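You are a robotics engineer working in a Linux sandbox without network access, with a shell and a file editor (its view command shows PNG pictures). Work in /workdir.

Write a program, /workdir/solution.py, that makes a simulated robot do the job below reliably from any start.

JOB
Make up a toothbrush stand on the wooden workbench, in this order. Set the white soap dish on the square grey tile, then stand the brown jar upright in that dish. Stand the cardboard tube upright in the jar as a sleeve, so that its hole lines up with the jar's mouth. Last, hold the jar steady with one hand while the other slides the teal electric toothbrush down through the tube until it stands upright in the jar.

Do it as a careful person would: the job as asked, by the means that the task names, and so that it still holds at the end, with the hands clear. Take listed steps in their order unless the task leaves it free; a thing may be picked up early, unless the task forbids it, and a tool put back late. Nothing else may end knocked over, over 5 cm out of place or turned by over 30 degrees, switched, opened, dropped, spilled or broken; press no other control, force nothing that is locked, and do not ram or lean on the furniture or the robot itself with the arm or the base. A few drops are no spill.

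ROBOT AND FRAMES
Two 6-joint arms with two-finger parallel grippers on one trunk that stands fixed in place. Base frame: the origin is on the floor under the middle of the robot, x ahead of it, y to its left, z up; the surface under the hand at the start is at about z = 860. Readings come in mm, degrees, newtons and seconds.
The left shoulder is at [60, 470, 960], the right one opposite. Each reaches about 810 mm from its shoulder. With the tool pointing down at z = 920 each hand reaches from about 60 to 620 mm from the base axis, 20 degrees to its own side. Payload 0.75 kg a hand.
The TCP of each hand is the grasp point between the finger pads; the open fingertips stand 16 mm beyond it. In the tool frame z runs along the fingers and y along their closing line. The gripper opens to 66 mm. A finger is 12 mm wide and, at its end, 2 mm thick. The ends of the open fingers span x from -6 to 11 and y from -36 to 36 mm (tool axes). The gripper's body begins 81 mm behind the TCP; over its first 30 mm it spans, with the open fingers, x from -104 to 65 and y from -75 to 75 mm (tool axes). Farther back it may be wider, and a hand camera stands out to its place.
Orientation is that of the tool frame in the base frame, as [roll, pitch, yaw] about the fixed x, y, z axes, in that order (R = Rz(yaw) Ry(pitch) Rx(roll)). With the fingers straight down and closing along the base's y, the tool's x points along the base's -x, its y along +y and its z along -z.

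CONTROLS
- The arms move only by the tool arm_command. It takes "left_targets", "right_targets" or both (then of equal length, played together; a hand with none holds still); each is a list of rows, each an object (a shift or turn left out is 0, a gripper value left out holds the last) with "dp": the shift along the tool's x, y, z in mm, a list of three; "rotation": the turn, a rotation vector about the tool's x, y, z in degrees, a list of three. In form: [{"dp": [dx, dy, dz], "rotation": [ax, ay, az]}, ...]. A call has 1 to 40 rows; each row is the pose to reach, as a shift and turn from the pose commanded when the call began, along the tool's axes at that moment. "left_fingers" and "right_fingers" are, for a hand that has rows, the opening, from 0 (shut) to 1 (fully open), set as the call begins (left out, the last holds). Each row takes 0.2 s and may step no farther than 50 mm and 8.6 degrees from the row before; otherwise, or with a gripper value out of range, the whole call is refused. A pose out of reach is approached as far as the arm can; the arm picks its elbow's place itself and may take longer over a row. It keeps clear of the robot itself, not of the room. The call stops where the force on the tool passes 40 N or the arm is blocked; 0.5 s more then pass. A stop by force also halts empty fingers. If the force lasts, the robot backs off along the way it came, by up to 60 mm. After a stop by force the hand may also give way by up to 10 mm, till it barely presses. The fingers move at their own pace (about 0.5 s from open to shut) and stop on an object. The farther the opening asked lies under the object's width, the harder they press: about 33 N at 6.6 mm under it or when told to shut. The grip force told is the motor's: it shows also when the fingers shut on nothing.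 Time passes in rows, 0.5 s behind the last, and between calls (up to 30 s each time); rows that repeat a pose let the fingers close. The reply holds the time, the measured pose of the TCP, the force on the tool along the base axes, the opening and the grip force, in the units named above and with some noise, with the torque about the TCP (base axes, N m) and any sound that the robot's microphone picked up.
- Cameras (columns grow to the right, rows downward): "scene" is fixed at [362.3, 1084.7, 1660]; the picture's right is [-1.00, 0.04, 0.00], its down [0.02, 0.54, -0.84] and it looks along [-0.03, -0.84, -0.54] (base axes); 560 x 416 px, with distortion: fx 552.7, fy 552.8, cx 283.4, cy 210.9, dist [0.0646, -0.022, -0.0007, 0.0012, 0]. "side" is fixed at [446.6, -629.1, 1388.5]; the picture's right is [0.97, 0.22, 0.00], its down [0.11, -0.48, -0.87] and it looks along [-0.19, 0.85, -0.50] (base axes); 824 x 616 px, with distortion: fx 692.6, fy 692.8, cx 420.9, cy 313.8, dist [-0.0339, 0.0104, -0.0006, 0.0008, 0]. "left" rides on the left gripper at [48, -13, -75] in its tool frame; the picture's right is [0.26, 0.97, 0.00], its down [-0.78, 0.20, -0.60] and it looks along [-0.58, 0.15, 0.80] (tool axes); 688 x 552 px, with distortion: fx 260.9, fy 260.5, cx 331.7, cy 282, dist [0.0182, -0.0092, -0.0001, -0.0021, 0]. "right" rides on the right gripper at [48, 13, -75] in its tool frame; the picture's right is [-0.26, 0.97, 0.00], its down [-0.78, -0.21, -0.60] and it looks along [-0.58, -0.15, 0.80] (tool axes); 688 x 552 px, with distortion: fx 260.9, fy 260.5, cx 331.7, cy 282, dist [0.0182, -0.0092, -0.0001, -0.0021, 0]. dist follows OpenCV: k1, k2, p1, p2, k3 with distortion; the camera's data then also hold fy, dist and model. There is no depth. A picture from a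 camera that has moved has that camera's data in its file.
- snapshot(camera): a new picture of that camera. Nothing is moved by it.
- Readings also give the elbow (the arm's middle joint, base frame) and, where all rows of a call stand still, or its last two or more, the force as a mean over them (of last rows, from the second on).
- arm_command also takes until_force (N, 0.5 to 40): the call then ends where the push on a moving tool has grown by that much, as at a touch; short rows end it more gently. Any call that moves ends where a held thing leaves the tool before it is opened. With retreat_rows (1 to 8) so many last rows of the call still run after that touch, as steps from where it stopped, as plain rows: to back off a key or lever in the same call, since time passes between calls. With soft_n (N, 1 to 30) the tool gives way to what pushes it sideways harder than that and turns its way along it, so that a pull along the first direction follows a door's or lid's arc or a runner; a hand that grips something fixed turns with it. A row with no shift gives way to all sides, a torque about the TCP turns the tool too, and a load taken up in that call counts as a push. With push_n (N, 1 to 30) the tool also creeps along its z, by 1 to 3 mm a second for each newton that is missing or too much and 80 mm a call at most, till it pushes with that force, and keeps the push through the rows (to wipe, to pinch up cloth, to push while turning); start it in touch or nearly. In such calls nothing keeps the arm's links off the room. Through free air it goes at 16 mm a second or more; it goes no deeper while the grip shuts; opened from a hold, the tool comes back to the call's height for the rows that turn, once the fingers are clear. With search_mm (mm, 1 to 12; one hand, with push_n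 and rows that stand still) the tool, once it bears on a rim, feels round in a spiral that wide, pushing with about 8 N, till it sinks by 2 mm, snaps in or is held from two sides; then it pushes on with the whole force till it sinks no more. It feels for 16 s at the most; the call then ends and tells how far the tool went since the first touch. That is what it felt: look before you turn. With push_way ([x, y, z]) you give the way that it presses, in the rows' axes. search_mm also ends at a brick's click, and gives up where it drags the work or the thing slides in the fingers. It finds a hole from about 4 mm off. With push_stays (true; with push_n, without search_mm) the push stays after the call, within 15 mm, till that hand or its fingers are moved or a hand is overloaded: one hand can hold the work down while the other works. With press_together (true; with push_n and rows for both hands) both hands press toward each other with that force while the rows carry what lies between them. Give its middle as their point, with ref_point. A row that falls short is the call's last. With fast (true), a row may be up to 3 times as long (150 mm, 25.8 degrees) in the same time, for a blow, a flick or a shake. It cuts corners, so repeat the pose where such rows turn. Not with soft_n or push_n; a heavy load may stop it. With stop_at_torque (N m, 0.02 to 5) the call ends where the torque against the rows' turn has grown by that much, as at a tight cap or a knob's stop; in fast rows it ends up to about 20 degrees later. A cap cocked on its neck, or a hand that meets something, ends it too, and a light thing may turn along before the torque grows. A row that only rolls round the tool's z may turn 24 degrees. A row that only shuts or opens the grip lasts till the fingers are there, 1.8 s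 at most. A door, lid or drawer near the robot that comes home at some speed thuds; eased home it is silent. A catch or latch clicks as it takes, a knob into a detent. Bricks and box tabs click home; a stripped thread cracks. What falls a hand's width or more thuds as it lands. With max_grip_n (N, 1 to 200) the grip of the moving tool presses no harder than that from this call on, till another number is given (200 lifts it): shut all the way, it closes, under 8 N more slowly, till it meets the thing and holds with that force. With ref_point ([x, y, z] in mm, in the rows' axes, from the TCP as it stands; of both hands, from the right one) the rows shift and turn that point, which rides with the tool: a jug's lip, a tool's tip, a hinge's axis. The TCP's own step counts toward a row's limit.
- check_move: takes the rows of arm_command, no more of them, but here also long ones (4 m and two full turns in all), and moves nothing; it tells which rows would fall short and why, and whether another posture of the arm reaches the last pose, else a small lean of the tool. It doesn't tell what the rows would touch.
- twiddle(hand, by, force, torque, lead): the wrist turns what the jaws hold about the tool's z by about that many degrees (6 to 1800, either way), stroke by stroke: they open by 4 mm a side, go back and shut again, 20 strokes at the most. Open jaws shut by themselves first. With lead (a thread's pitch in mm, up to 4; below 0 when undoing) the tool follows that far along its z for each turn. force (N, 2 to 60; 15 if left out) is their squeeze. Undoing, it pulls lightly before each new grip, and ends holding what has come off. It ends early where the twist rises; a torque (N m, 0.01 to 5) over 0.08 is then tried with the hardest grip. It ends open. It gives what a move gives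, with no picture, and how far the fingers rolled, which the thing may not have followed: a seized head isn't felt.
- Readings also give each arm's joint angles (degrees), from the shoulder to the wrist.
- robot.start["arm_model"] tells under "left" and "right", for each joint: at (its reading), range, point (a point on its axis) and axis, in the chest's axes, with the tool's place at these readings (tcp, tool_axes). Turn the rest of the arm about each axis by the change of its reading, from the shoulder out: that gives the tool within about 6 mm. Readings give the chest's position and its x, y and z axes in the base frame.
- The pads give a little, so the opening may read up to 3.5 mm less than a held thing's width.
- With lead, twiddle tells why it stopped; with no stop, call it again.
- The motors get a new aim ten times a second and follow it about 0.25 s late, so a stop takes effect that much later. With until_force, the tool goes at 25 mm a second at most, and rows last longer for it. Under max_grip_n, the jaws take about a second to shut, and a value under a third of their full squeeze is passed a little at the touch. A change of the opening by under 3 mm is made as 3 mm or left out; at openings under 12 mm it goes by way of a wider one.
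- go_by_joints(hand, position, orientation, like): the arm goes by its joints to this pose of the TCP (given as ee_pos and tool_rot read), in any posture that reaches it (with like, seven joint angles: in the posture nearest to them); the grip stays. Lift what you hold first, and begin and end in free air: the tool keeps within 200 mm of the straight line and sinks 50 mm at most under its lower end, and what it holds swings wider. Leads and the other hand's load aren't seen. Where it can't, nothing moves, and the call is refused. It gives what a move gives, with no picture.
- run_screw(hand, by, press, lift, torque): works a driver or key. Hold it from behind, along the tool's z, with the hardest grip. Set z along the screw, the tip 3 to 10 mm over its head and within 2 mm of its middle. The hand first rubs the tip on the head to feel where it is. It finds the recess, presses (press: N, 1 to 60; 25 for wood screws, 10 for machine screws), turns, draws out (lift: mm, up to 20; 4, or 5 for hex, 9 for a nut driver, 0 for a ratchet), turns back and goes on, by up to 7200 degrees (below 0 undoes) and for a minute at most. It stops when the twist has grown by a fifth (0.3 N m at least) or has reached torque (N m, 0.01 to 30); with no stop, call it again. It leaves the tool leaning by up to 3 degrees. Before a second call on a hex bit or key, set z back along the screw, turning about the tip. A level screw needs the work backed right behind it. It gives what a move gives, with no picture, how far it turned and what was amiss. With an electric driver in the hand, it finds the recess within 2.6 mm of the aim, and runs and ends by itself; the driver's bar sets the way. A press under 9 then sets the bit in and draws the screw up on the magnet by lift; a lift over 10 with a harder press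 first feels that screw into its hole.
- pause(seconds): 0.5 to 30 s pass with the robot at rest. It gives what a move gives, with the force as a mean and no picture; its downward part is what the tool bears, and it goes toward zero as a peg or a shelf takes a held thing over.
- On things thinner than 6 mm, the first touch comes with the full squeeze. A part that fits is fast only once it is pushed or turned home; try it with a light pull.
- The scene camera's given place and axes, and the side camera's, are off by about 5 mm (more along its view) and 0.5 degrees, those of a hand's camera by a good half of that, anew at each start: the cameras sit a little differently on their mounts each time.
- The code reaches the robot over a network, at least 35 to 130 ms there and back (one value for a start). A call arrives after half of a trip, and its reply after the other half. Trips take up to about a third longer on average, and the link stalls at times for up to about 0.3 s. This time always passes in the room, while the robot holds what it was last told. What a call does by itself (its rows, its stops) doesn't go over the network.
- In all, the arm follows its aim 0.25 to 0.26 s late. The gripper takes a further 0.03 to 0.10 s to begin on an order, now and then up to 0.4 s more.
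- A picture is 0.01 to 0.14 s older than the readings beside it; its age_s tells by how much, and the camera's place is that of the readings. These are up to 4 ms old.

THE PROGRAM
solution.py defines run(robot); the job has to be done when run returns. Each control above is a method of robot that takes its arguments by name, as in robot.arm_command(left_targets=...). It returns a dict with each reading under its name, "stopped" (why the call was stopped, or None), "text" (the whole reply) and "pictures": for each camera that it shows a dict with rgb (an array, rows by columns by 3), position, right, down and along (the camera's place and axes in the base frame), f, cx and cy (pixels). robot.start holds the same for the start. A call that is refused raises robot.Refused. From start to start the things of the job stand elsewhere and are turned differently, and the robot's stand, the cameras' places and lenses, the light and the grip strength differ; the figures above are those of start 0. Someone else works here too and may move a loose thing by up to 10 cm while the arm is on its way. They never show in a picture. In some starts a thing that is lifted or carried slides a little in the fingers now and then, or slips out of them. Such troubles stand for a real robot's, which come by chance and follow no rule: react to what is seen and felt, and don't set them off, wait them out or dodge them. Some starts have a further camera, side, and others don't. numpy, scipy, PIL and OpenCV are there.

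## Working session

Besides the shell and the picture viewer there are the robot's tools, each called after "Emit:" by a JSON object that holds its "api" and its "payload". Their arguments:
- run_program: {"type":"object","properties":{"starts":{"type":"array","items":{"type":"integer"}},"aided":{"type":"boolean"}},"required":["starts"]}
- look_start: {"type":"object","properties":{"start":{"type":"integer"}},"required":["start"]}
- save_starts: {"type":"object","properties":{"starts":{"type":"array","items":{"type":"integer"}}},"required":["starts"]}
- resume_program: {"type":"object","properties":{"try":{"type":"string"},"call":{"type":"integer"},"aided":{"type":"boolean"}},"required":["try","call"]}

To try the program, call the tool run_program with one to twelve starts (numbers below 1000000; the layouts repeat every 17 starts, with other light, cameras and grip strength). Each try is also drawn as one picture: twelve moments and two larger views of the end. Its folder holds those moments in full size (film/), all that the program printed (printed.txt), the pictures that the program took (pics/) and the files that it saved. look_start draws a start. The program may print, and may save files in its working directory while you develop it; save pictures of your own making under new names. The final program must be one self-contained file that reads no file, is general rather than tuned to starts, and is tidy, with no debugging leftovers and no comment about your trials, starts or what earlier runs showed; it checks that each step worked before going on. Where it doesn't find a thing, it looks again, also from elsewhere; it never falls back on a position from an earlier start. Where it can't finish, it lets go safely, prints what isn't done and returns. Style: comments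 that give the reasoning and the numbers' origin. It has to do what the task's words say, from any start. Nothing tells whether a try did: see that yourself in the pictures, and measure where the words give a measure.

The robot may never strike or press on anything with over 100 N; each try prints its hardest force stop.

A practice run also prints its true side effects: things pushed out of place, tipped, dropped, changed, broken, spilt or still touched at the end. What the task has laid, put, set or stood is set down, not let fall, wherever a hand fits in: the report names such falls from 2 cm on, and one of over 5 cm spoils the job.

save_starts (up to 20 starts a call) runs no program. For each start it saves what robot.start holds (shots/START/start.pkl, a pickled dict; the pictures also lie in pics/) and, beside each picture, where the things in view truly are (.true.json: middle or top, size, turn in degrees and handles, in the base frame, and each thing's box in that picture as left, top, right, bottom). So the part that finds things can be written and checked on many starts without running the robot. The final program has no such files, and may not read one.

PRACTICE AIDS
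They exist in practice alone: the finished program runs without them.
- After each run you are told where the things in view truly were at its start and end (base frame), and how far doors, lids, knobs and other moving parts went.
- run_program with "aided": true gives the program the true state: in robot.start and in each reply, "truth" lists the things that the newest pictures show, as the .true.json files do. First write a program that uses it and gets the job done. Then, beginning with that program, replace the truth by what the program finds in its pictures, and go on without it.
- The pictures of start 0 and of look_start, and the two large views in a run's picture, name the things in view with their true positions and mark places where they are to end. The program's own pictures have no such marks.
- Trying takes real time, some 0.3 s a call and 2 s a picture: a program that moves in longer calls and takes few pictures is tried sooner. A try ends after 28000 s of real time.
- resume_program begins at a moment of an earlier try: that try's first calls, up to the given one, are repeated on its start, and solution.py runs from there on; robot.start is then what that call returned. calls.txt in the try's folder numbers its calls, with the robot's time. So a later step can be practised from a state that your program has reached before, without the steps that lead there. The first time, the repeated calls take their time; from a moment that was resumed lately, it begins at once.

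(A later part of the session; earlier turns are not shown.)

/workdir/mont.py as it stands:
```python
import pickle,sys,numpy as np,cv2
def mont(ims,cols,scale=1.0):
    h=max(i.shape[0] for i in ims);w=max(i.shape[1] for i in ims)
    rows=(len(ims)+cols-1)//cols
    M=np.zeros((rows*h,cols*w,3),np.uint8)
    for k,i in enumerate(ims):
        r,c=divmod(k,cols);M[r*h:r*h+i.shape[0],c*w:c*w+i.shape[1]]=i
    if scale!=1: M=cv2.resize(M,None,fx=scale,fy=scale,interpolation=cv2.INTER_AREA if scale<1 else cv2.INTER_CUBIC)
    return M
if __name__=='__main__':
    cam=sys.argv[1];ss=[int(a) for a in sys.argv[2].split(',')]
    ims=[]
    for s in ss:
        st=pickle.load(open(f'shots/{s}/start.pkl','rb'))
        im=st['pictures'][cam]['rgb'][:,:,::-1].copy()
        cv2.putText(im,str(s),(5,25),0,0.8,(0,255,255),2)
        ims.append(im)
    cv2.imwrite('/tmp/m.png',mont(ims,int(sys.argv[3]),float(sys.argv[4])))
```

View /tmp/m1.png

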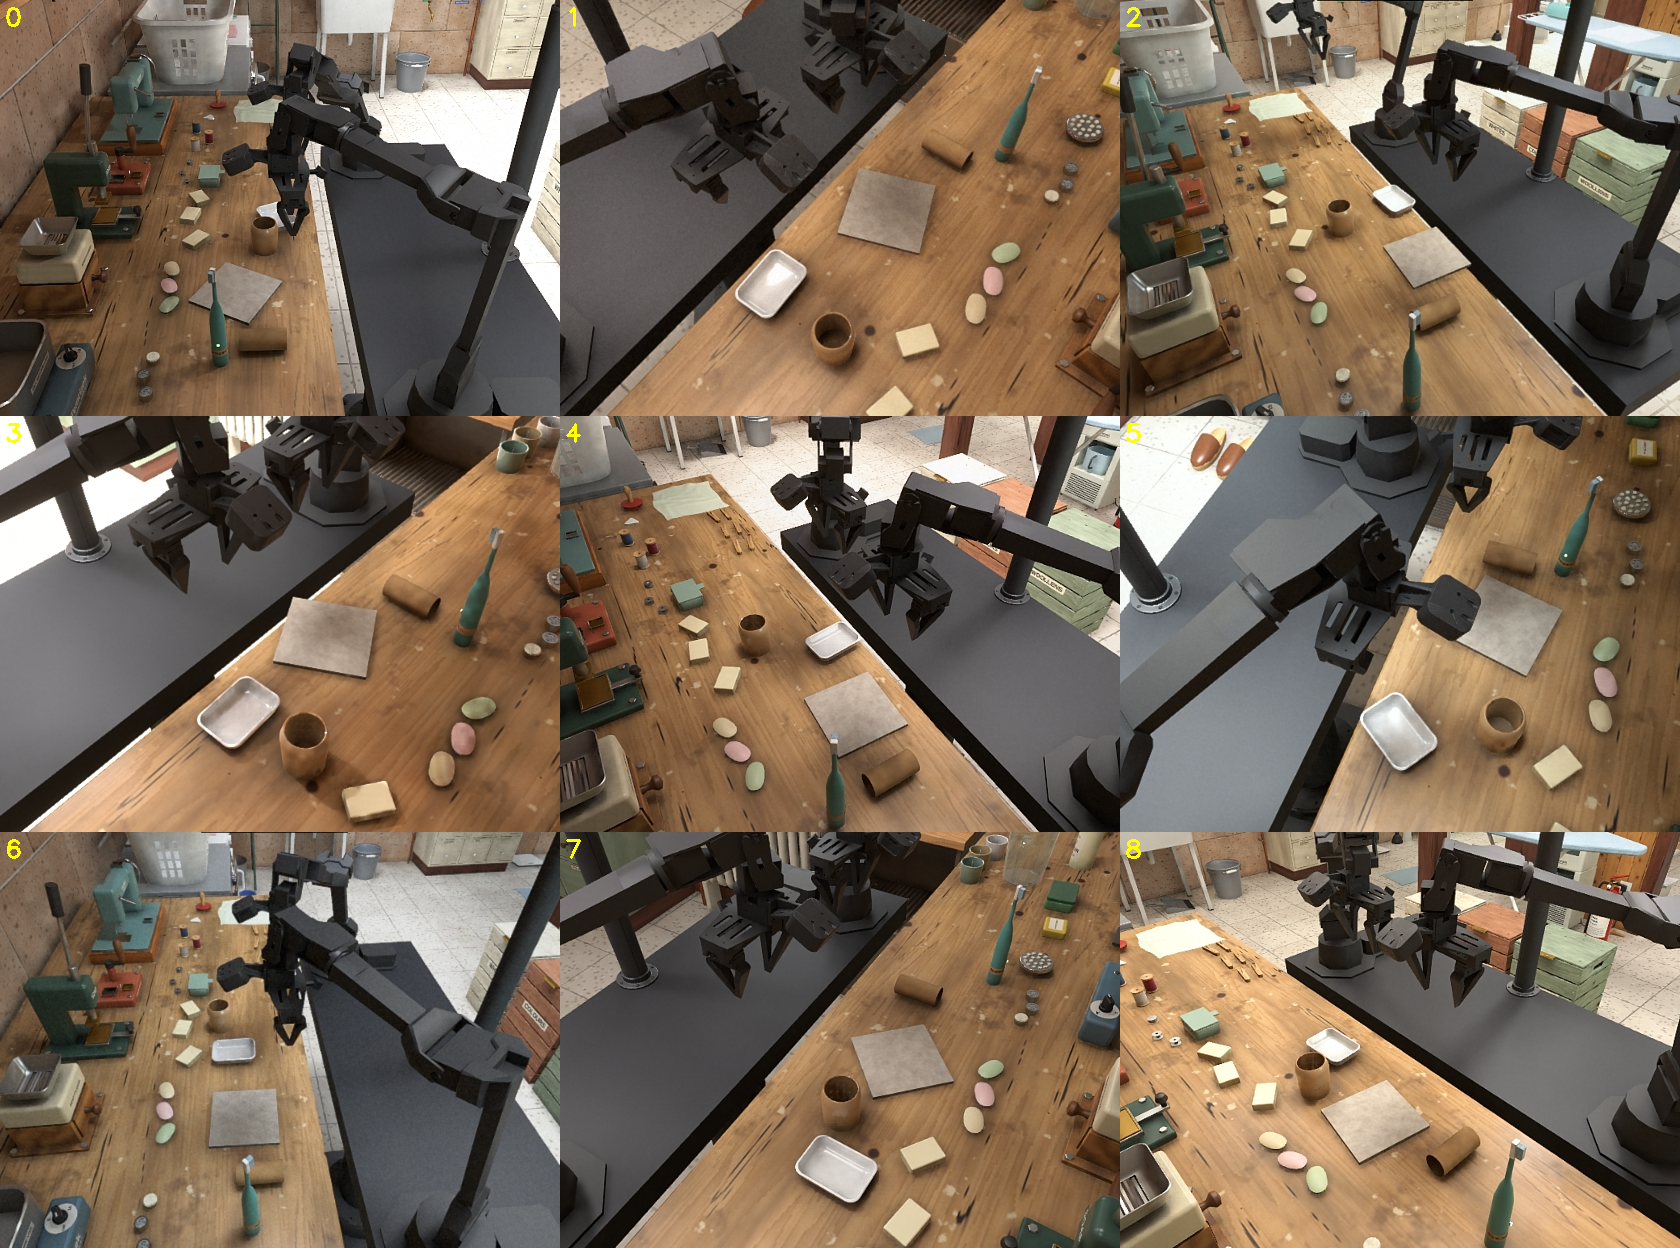

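View /tmp/m2.png

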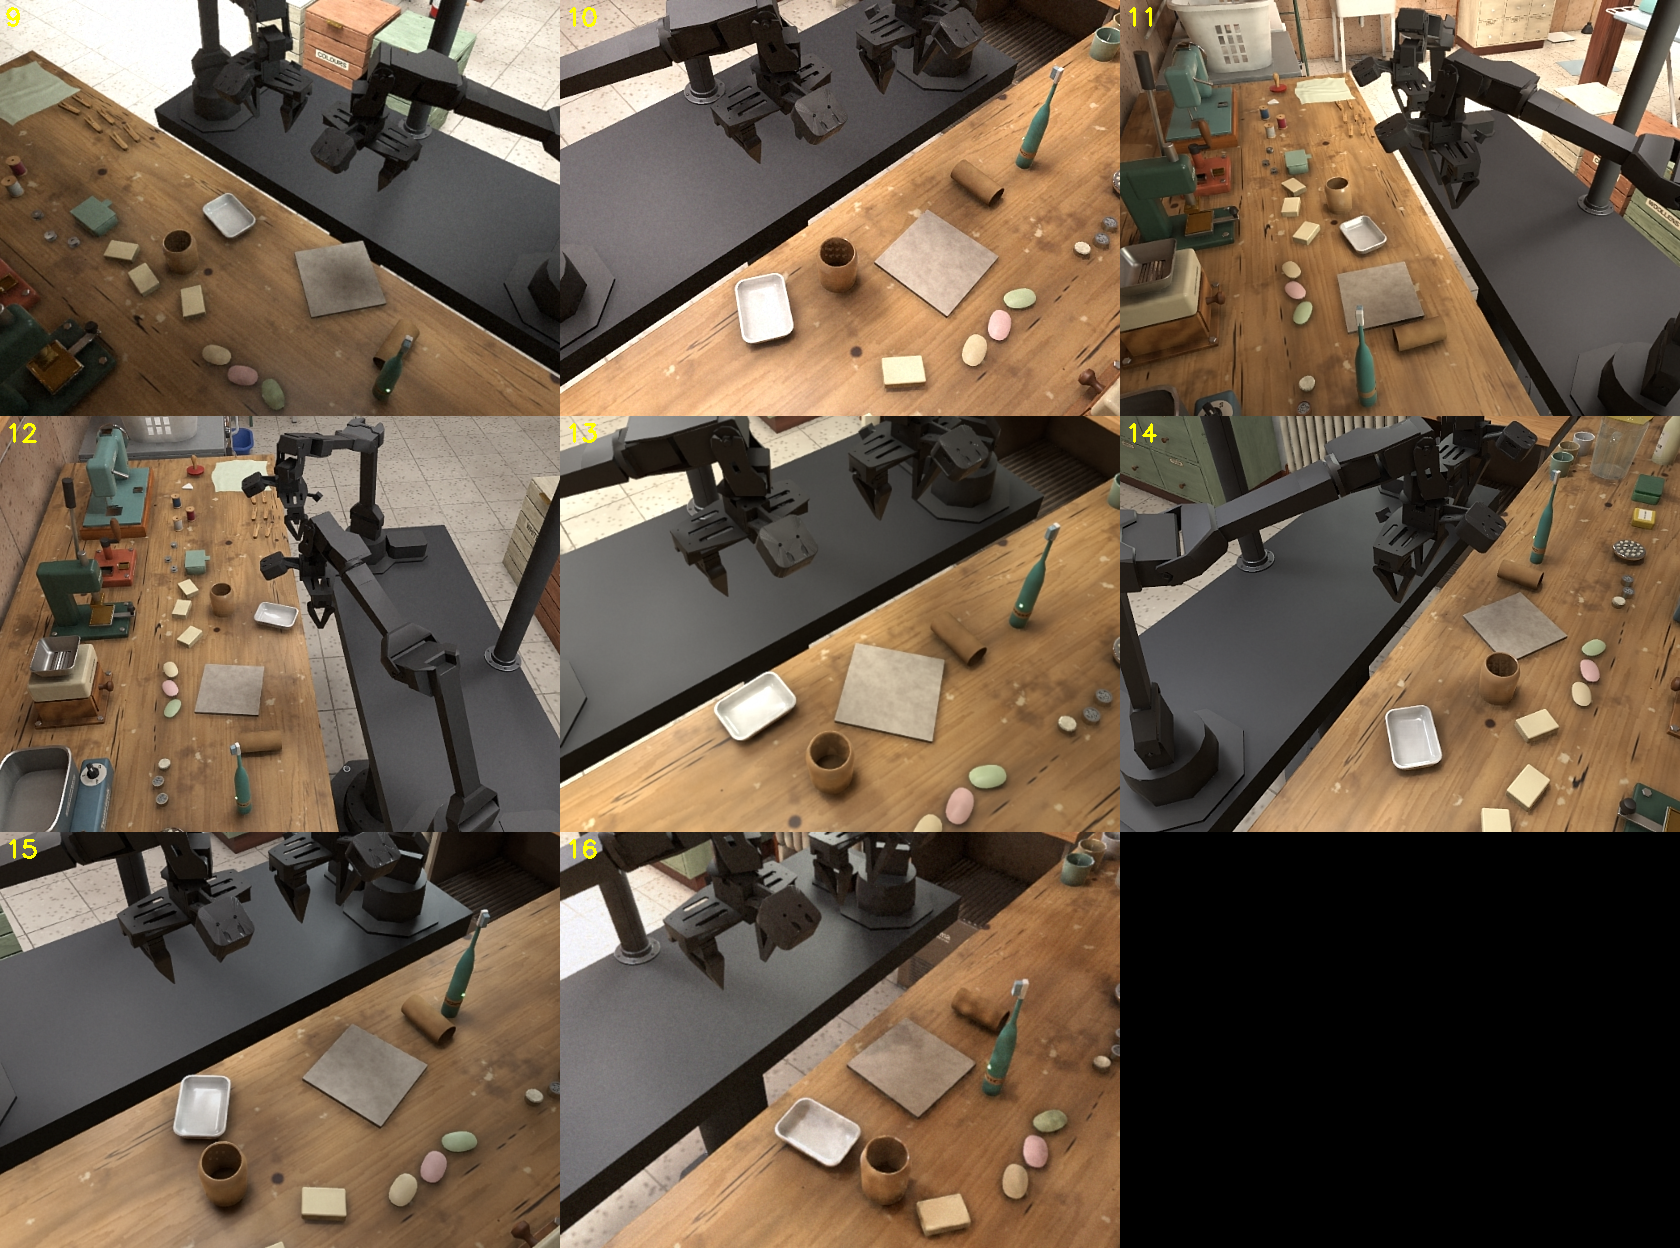

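```bash
cd /workdir; python3 mont.py right 0,1,3,9,12,16 3 0.9; cp /tmp/m.png /tmp/m1.png; python3 mont.py side 0,1,2,5,8,11 3 0.75; cp /tmp/m.png /tmp/m2.png
```

```text
(no output)
```

View /tmp/m1.png

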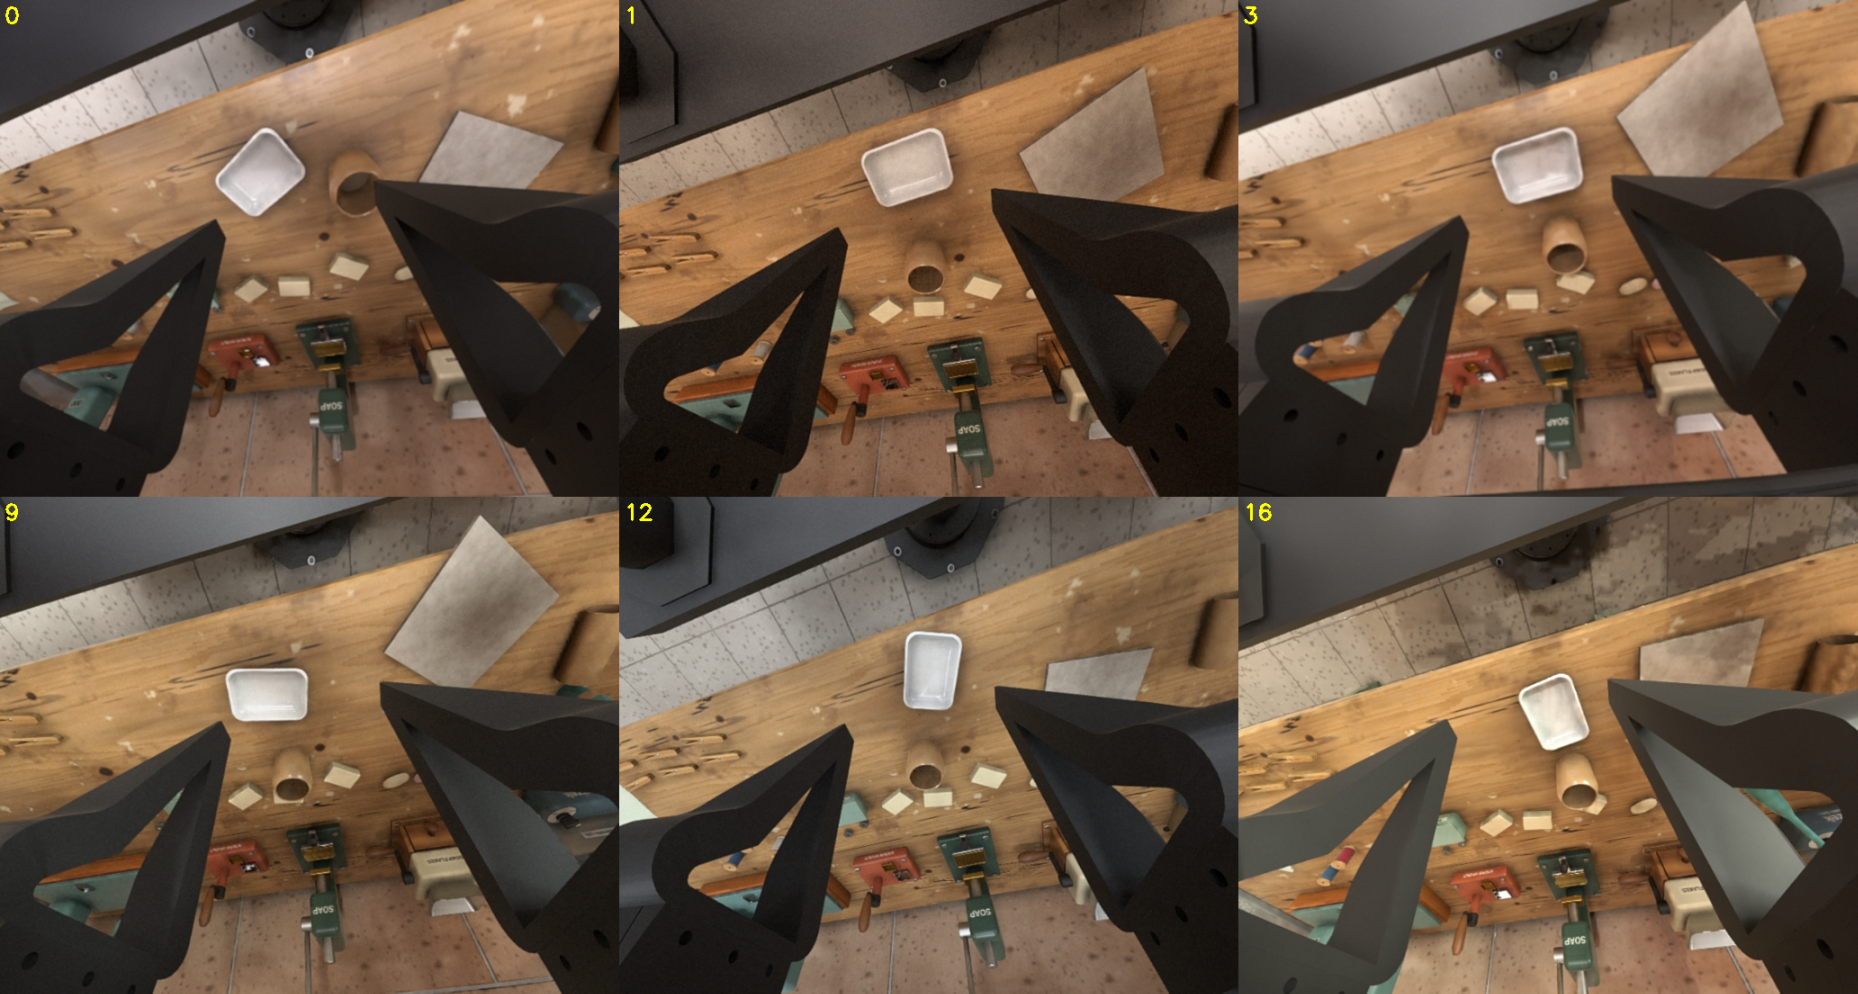

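View /tmp/m2.png

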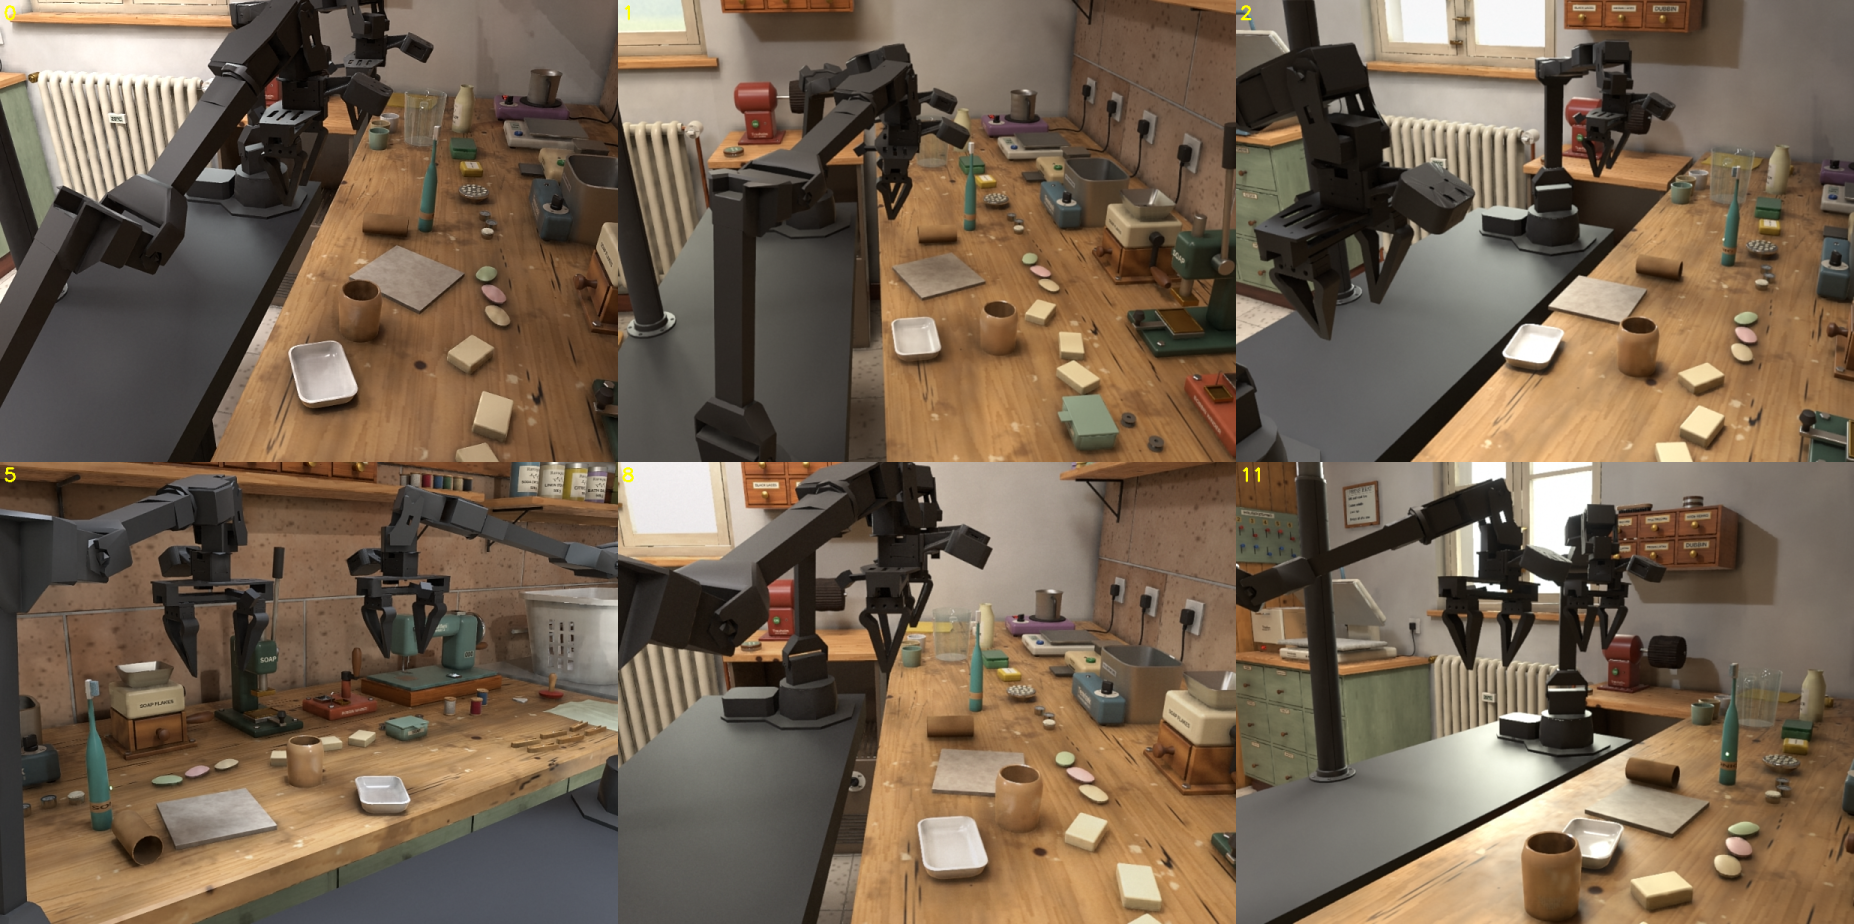

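```bash
mkdir -p /workdir/dev && cd /workdir && cat > dev/base0.py <<'E'
import numpy as np, pickle, time, os
from scipy.spatial.transform import Rotation as Ro
R0=np.diag([-1.,1,-1])
def rot(v): return Ro.from_rotvec(np.radians(v)).as_matrix()
def rv(R): return np.degrees(Ro.from_matrix(R).as_rotvec())
def ori(az,tilt=0,roll=0): return rot([0,0,az])@rot([0,-tilt,0])@R0@rot([0,0,roll])
SH={'left':np.array([60,470,960.]),'right':np.array([60,-470,960.])}
class Rig:
    def __init__(s,robot):
        s.r=robot; s.last=robot.start; s.log=[('start',{},robot.start)]
        s.cmd={h:s.pose(h) for h in('left','right')}
    def pose(s,h):
        return np.array(s.last[h+'_ee_pos']),Ro.from_euler('xyz',s.last[h+'_tool_rot'],degrees=True).as_matrix()
    def call(s,name,**k):
        t=time.time(); r=getattr(s.r,name)(**k)
        s.log.append((name,k,r))
        if 'left_ee_pos' in r: s.last=r
        return r
    def go(s,h,p,R,step=35,ang=7,hold=1,**k):
        p=np.array(p,float); p0,Rc=s.cmd[h]
        d=Rc.T@(p-p0); w=rv(Rc.T@R)
        n=int(max(1,np.ceil(np.linalg.norm(d)/step),np.ceil(np.linalg.norm(w)/ang)))
        rows=[{'dp':(d*i/n).tolist(),'rotation':(w*i/n).tolist()} for i in range(1,n+1)]
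        rows+=[rows[-1]]*hold
        r=s.call('arm_command',**{h+'_targets':rows},**k)
        s.cmd[h]=(p,R)
        pm,Rm=s.pose(h)
        print(h,'go',p.round(0),'err',(pm-p).round(1),rv(Rm@R.T).round(1),'F',r[h+'_contact_force'],'w',r[h+'_gripper_width'],r['stopped'],list(r.get('pictures',{})),r['clock'])
        return r
    def snap(s,c): return s.call('snapshot',camera=c)
    def save(s): pickle.dump(s.log,open('log.pkl','wb'))
def truth(r):
    return {t['name']:t for t in r['truth']}
E
cat dev/base0.py > solution.py; cat >> solution.py <<'E'
def run(robot):
    g=Rig(robot)
    print(os.getcwd(), os.listdir('.'))
    try:
        T=truth(robot.start); print(robot.start['truth'][:2])
        jar=np.array(T['refill jar']['centre']); dish=np.array(T['soap dish']['centre'])
        tile=np.array(T['spare floor tile']['centre']); tube=np.array(T['cardboard roll core']['centre']); tb=np.array(T['electric toothbrush']['centre'])
        def az(h,p): d=p-SH[h]; return np.degrees(np.arctan2(d[1],d[0]))
        def back(a,d,z): return np.array([-d*np.cos(np.radians(a)),-d*np.sin(np.radians(a)),z])
        r=g.go('left',[250,350,1120],ori(0)); print(r['text']); print([k for k in r])
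        a=az('right',jar)
        r=g.go('right',jar+back(a,60,150),ori(a,10)); r=g.snap('right'); print(r['text']); print([k for k in r])
        g.go('right',jar+back(a,30,90),ori(a,15)); g.snap('right')
        g.go('right',jar+back(a,50,70),ori(a,45)); g.snap('right')
        g.go('right',jar+back(a,65,20),ori(a,55)); g.snap('right'); g.snap('side'); g.snap('scene')
        g.go('right',jar+back(a,65,110),ori(a,30))
        a=az('right',dish)
        g.go('right',dish+back(a,10,130),ori(a,0)); g.snap('right')
        g.go('right',dish+back(a,0,60),ori(a,0)); g.snap('right')
        g.go('right',dish+back(a,60,50),ori(a,40)); g.snap('right'); g.snap('side')
        g.go('right',dish+back(a,100,200),ori(a,10)); g.snap('right')
        print(g.call('check_move',right_targets=[{'dp':[0,0,0]},{'dp':[-600,0,0]}]))
        a=az('left',tile)
        g.go('left',[300,200,1100],ori(a,0)); g.snap('left')
        g.go('left',tile+back(a,20,150),ori(a,10)); g.snap('left')
        g.go('left',tube+back(0,60,120),ori(0,0)); g.snap('left')
        g.go('left',tube+back(0,60,50),ori(0,20)); g.snap('left')
        g.go('left',tb+back(0,150,50),ori(0,40)); g.snap('left'); g.snap('side')
        g.go('left',tb+back(0,80,0),ori(0,55)); g.snap('left'); g.snap('side'); g.snap('scene')
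    finally: g.save()
E
```

```text
(no output)
```

Emit:
{"api": "run_program", "payload": {"starts": [4], "aided": true}}

```text
start 4: the program ran to its end; ended at 29 s after 37 calls; force stops 0; side effects: none; picture: runs/002_start4/film.png
truly, at the start (base frame, mm): soap dish middle [299.0, -56.0, 871.0], turned -173.0 degrees; spare floor tile middle [355.0, 124.0, 864.0], turned -3.0 degrees; refill jar middle [446.0, -140.0, 897.0], turned -156.0 degrees; cardboard roll core middle [375.0, 270.0, 880.0], turned 90.0 degrees; electric toothbrush middle [489.0, 283.0, 971.0], turned -36.0 degrees; soap blank middle [537.0, -75.0, 869.0], turned -126.0 degrees; soap end middle [571.0, 150.0, 865.0], turned -114.0 degrees; soap end middle [580.0, 90.0, 865.0], turned -64.0 degrees; scaled tap aerator middle [580.0, 300.0, 867.0], turned -90.0 degrees; soap blank middle [562.0, -185.0, 869.0], turned -103.0 degrees; soap end middle [582.0, 30.0, 865.0], turned -69.0 degrees; tap aerator middle [589.0, 340.0, 867.0], turned -90.0 degrees; soap blank middle [547.0, -270.0, 869.0], turned -62.0 degrees; tap aerator middle [579.0, 380.0, 867.0], turned -90.0 degrees
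truly, at the end (base frame, mm): soap dish middle [299.0, -56.0, 871.0], turned -173.0 degrees; spare floor tile middle [355.0, 124.0, 864.0], turned -3.0 degrees; refill jar middle [446.0, -140.0, 897.0], turned -156.0 degrees; cardboard roll core middle [375.0, 270.0, 880.0], turned 90.0 degrees; electric toothbrush middle [489.0, 283.0, 971.0], turned -36.0 degrees; scaled tap aerator middle [580.0, 300.0, 867.0], turned -90.0 degrees; tap aerator middle [589.0, 340.0, 867.0], turned -90.0 degrees; tap aerator middle [579.0, 380.0, 867.0], turned -90.0 degrees; soap end middle [571.0, 150.0, 865.0], turned -114.0 degrees; scaled shower rose middle [557.0, 480.0, 871.0], turned -90.0 degrees; soap end middle [580.0, 90.0, 865.0], turned -64.0 degrees; ultrasonic bath timer middle [707.0, 340.0, 932.0], turned to 0.0 degrees (shut 0.0, open 240.0); soap end middle [582.0, 30.0, 865.0], turned -69.0 degrees; soap blank middle [537.0, -75.0, 869.0], turned -126.0 degrees; soap blank middle [562.0, -185.0, 869.0], turned -103.0 degrees; soap blank middle [547.0, -270.0, 869.0], turned -62.0 degrees
truly, parts that move: travel soap case lid turns from 0 (shut) to 100 (open) degrees: -0 at the start, -0 to -0 on the way, -0 at the end; soap press die slides from 0 (shut) to 28 (open) mm: 0 at the start, 0 to 0 on the way, 0 at the end; soap press tray slides from 0 (shut) to 85 (open) mm: 0 at the start, 0 to 0 on the way, 0 at the end; jaw of peg four turns from 0 (shut) to 16 (open) degrees: -0 at the start, -0 to -0 on the way, -0 at the end; jaw of peg one turns from 0 (shut) to 16 (open) degrees: -0 at the start, -0 to -0 on the way, -0 at the end; ultrasonic bath timer turns from 0 (shut) to 240 (open) degrees: 0 at the start, 0 to 0 on the way, 0 at the end
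ric toothbrush', 'centre': [489.0, 283.0, 971.0], 'size': [30.0, 29.0, 222.0], 'yaw': -36.0, 'tilt': 0, 'foot_top_z': [860.0, 1082.0]}, {'name': 'soap blank', 'centre': [537.0, -75.0, 869.0], 'size': [60.0, 40.0, 18.0], 'yaw': -126.0, 'tilt': 0, 'foot_top_z': [860.0, 878.0]}, {'name': 'soap blank', 'centre': [562.0, -185.0, 869.0], 'size': [60.0, 40.0, 18.0], 'yaw': -103.0, 'tilt': 0, 'foot_top_z': [860.0, 878.0]}, {'name': 'soap blank', 'centre': [547.0, -270.0, 869.0], 'size': [60.0, 40.0, 18.0], 'yaw': -62.0, 'tilt': 0, 'foot_top_z': [860.0, 878.0]}, {'name': 'travel soap case lid', 'centre': [526.0, -380.0, 891.0], 'handles': [[485.0, -380.0, 891.0]], 'moves': 'turns', 'axis': [0.0, 1.0, 0.0], 'pivot': [556.0, -380.0, 888.0], 'now': -0.0, 'shut_open': [0.0, 100.0]}, {'name': 'scaled shower rose', 'centre': [557.0, 480.0, 871.0], 'size': [70.0, 67.0, 23.0], 'yaw': -90.0, 'tilt': 0, 'foot_top_z': [860.0, 883.0]}, {'name': 'tap aerator', 'centre': [579.0, 380.0, 867.0], 'size': [24.0, 24.0, 14.0], 'yaw': -90.0, 'tilt': 0, 'foot_top_z': [860.0, 874.0]}, {'name': 'scaled tap aerator', 'centre': [580.0, 300.0, 867.0], 'size': [24.0, 24.0, 14.0], 'yaw': -90.0, 'tilt': 0, 'foot_top_z': [860.0, 874.0]}, {'name': 'travel soap case', 'centre': [527.0, -380.0, 874.0], 'size': [80.0, 58.0, 28.0], 'yaw': -90.0, 'tilt': 0, 'foot_top_z': [860.0, 888.0]}, {'name': 'tap aerator', 'centre': [589.0, 340.0, 867.0], 'size': [24.0, 24.0, 14.0], 'yaw': -90.0, 'tilt': 0, 'foot_top_z': [860.0, 874.0]}, {'name': 'soap end', 'centre': [582.0, 30.0, 865.0], 'size': [52.0, 31.0, 11.0], 'yaw': -69.0, 'tilt': 0, 'foot_top_z': [860.0, 871.0]}, {'name': 'jaw of peg one', 'centre': [295.0, -535.0, 865.0], 'handles': [[284.0, -570.0, 865.0]], 'moves': 'turns', 'axis': [0.03, -0.01, 1.0], 'pivot': [297.0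, -542.0, 865.0], 'now': -0.0, 'shut_open': [0.0, 16.0]}], 'pictures': {}}
left go [ 300.  200. 1100.] err [-2.6  2.8  1.5] [-0.2 -0.1  0.2] F [-9.1, 11.0, -8.2] w 65.9 None [] 20.5
left go [ 342.  139. 1014.] err [0.4 0.9 8.2] [-0.5 -0.3 -0.2] F [0.9, -0.4, 6.4] w 65.9 None [] 22.2
left go [ 315.  270. 1000.] err [ 1.5 -3.  -4.3] [ 0.2  0.6 -0.6] F [11.4, -9.2, 0.7] w 65.9 None [] 24.6
left go [315. 270. 930.] err [ 1.2 -1.3 -3. ] [0.3 0.6 0.2] F [11.2, -10.5, -0.9] w 65.9 None [] 26.1
left go [ 339.  283. 1021.] err [-1.5  0.3 -8.3] [0.9 1.1 0.2] F [2.4, -0.5, -9.5] w 65.9 None [] 27.6
left go [409. 283. 971.] err [ 0.1 -2.5  7.1] [-1.  -0.5  0.1] F [-0.1, -2.1, 6.7] w 65.9 None [] 29.1
```

```bash
cd /workdir; ls runs runs/002_start4 runs/002_start4/pics; cut -c1-400 runs/002_start4/printed.txt | head -80; cat runs/002_start4/calls.txt | cut -c1-150 | head
```

```text
runs:
002_start4

runs/002_start4:
calls.txt
film
film.png
log.pkl
pics
printed.txt
solution.py

runs/002_start4/pics:
000_left.json
000_left.png
000_right.json
000_right.png
000_scene.json
000_scene.png
000_side.json
000_side.png
003_right.json
003_right.png
006_right.json
006_right.png
008_right.json
008_right.png
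010_right.json
010_right.png
011_side.json
011_side.png
012_scene.json
012_scene.png
015_right.json
015_right.png
018_right.json
018_right.png
020_right.json
020_right.png
021_side.json
021_side.png
023_right.json
023_right.png
027_left.json
027_left.png
029_left.json
029_left.png
031_left.json
031_left.png
034_left.json
034_left.png
036_left.json
036_left.png
037_side.json
037_side.png
039_left.json
039_left.png
040_side.json
040_side.png
041_scene.json
041_scene.png
/workdir/runs/002_start4 ['.link', 'solution.py', 'printed.txt', 'pics']
[{'name': 'soap dish', 'centre': [299.0, -56.0, 871.0], 'size': [110.0, 78.0, 22.0], 'yaw': -173.0, 'tilt': 0, 'foot_top_z': [860.0, 882.0]}, {'name': 'spare floor tile', 'centre': [355.0, 124.0, 864.0], 'size': [148.0, 148.0, 8.0], 'yaw': -3.0, 'tilt': 0, 'foot_top_z': [860.0, 868.0]}]
left go [ 250.  350. 1120.] err [ 3.2 -2.3 -1. ] [-0.1  0.1  0.1] F [9.3, -7.8, 7.3] w 65.9 None [] 2.0
clock: 2.0
left_ee_pos: [253.2, 347.7, 1119.0]
left_tool_rot: [-179.9, -0.1, -179.9]
left_contact_force: [9.3, -7.8, 7.3]
left_moment: [-0.07, -0.33, 0.05]
left_gripper_width: 65.9
left_gripper_force: 0.1
left_joint angles: [32.2, -23.5, 0.0, 102.0, 0.2, 101.6, 32.3]
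left_elbow: [5.0, 505.1, 1259.0]
right_ee_pos: [278.5, -81.7, 1119.4]
right_tool_rot: [-179.3, -0.4, 180.0]
right_contact_force: [6.8, 11.7, 10.9]
right_moment: [-0.24, 0.2, 0.0]
right_gripper_width: 65.9
right_gripper_force: 0.1
right_joint angles: [60.6, 21.7, 0.0, 48.2, 0.0, 110.8, 60.6]
right_elbow: [142.1, -325.0, 1216.9]
left joints allow a turn about the tool's z of: [200.0, -140.0]
chest position: [-0.0, -0.0, 960.2]
chest axes: [[1.0, 0.0, 0.0], [0.0, 1.0, 0.0], [0.0, 0.0, 1.0]]
['stopped', 'text', 'clock', 'left_ee_pos', 'left_tool_rot', 'left_contact_force', 'left_moment', 'left_gripper_width', 'left_gripper_force', 'left_joint angles', 'left_elbow', 'right_ee_pos', 'right_tool_rot', 'right_contact_force', 'right_moment', 'right_gripper_width', 'right_gripper_force', 'right_joint angles', 'right_elbow', "left joints allow a turn about the tool's z of", 'chest position',
right go [ 400. -179. 1047.] err [ 0.9  1.8 -7.4] [-0.5  1.  -0.2] F [13.6, 12.4, 5.0] w 65.9 None [] 4.0
taken
['stopped', 'text', 'taken', 'truth', 'pictures']
right go [ 423. -159.  987.] err [-0.8 -0.   7.3] [ 0.8 -0.2  0. ] F [1.2, 1.5, 6.0] w 65.9 None [] 5.2
right go [ 408. -172.  967.] err [ 0.   0.2 -4.9] [-0.2  1.   0.1] F [11.4, 8.1, -0.3] w 65.9 None [] 7.2
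right go [ 397. -182.  917.] err [0.4 2.6 7.2] [ 0.8 -0.2  0.1] F [1.8, 1.2, 7.4] w 65.9 None [] 8.5
right go [ 397. -182. 1007.] err [-2.3 -2.2 -3.6] [ 0.   0.5 -0.1] F [-5.3, -5.9, -6.4] w 65.9 None [] 10.3
right go [ 294.  -65. 1001.] err [-0.5 -2.1  2.7] [ 0.5 -0.2 -0.4] F [-10.0, -17.0, -6.5] w 65.9 None [] 12.3
right go [299. -56. 931.] err [0.4 1.6 7.5] [ 0.9 -0.4 -0.3] F [2.7, 2.9, 5.7] w 65.9 None [] 13.7
right go [ 269. -108.  921.] err [-0.7  0.6 -4.4] [-0.8  0.3  0.1] F [6.0, 13.0, -2.6] w 65.9 None [] 15.8
right go [ 249. -143. 1071.] err [-2.5 -3.   1.3] [ 0.4 -0.3  0.1] F [-6.5, -11.1, -8.2] w 65.9 None [] 17.8
{'stopped': None, 'text': 'right hand would fall short: row 2 (row 2: the arm is stretched; short by 436.0 mm and 0.0 degrees; no clear posture reaches the last pose from here)', 'right hand would fall short': 'row 2 (row 2: the arm is stretched; short by 436.0 mm and 0.0 degrees; no clear posture reaches the last pose from here)', 'truth': [{'name': 'soap dish', 'centre': [299.0, -56.0, 871.0], '
left go [ 300.  200. 1100.] err [-2.6  2.8  1.5] [-0.2 -0.1  0.2] F [-9.1, 11.0, -8.2] w 65.9 None [] 20.5
left go [ 342.  139. 1014.] err [0.4 0.9 8.2] [-0.5 -0.3 -0.2] F [0.9, -0.4, 6.4] w 65.9 None [] 22.2
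left go [ 315.  270. 1000.] err [ 1.5 -3.  -4.3] [ 0.2  0.6 -0.6] F [11.4, -9.2, 0.7] w 65.9 None [] 24.6
left go [315. 270. 930.] err [ 1.2 -1.3 -3. ] [0.3 0.6 0.2] F [11.2, -10.5, -0.9] w 65.9 None [] 26.1
left go [ 339.  283. 1021.] err [-1.5  0.3 -8.3] [0.9 1.1 0.2] F [2.4, -0.5, -9.5] w 65.9 None [] 27.6
left go [409. 283. 971.] err [ 0.1 -2.5  7.1] [-1.  -0.5  0.1] F [-0.1, -2.1, 6.7] w 65.9 None [] 29.1
1 2.0 s arm_command
2 4.0 s arm_command
3 4.0 s snapshot
4 5.2 s arm_command
5 5.3 s snapshot
6 7.2 s arm_command
7 7.3 s snapshot
8 8.5 s arm_command
9 8.5 s snapshot
10 8.6 s snapshot
```

View /workdir/runs/002_start4/film.png

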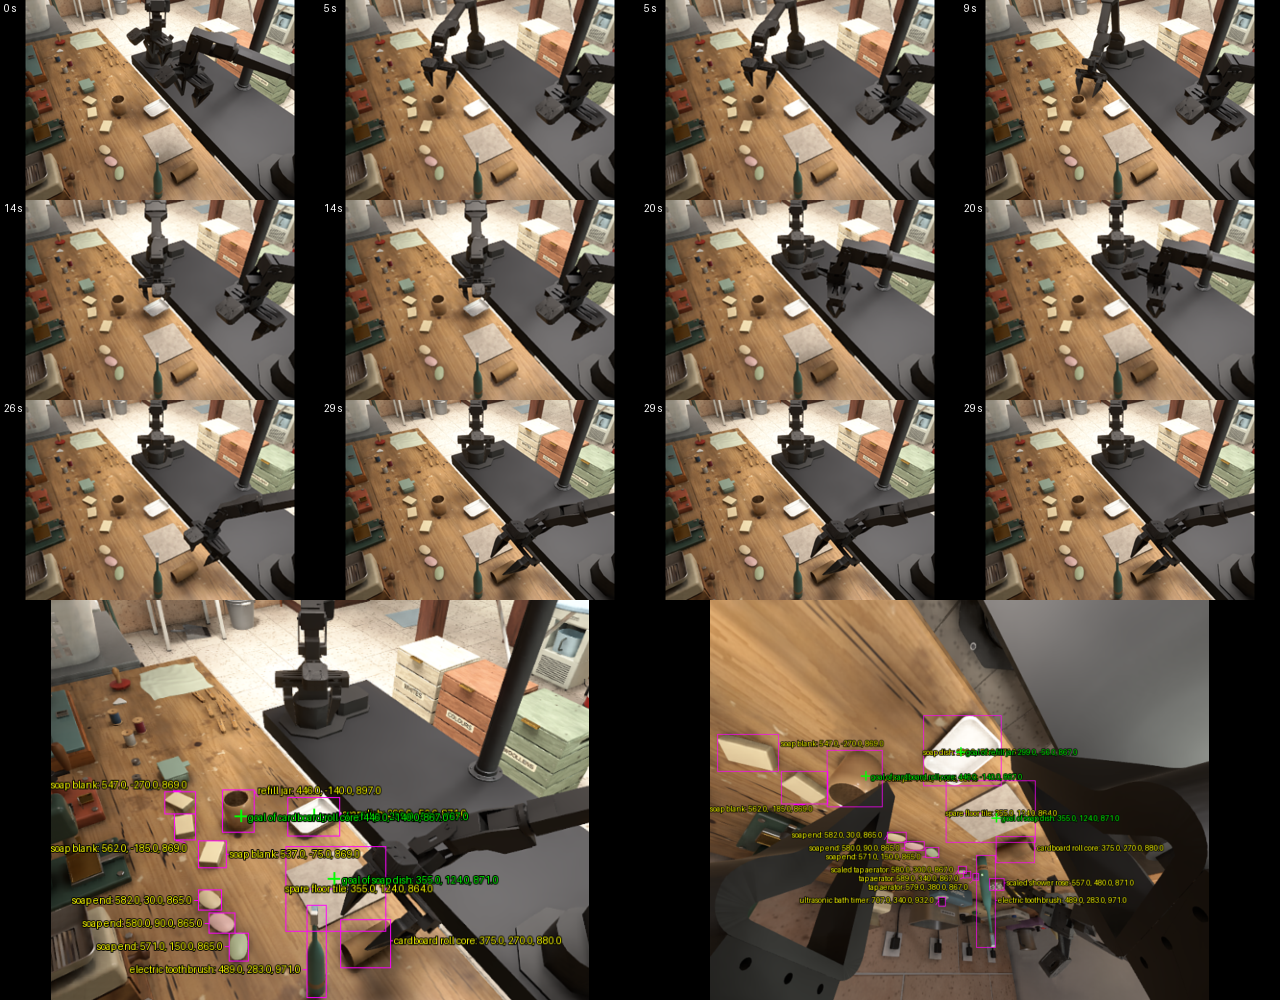

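```bash
cd /workdir; cat > m.py <<'E'
import sys,cv2,glob,os
from mont import mont
# usage: m.py out cols scale files...
ims=[]
for f in sys.argv[4:]:
    im=cv2.imread(f); cv2.putText(im,os.path.basename(f)[:-4],(5,18),0,0.55,(0,255,255),1); ims.append(im)
cv2.imwrite(sys.argv[1],mont(ims,int(sys.argv[2]),float(sys.argv[3])))
E
P=runs/002_start4/pics; python3 m.py /tmp/m1.png 3 1 $P/00[368]_right.png $P/010_right.png $P/018_right.png $P/020_right.png;  python3 m.py /tmp/m2.png 3 1 $P/02[79]_left.png $P/03?_left.png
```

```text
(no output)
```

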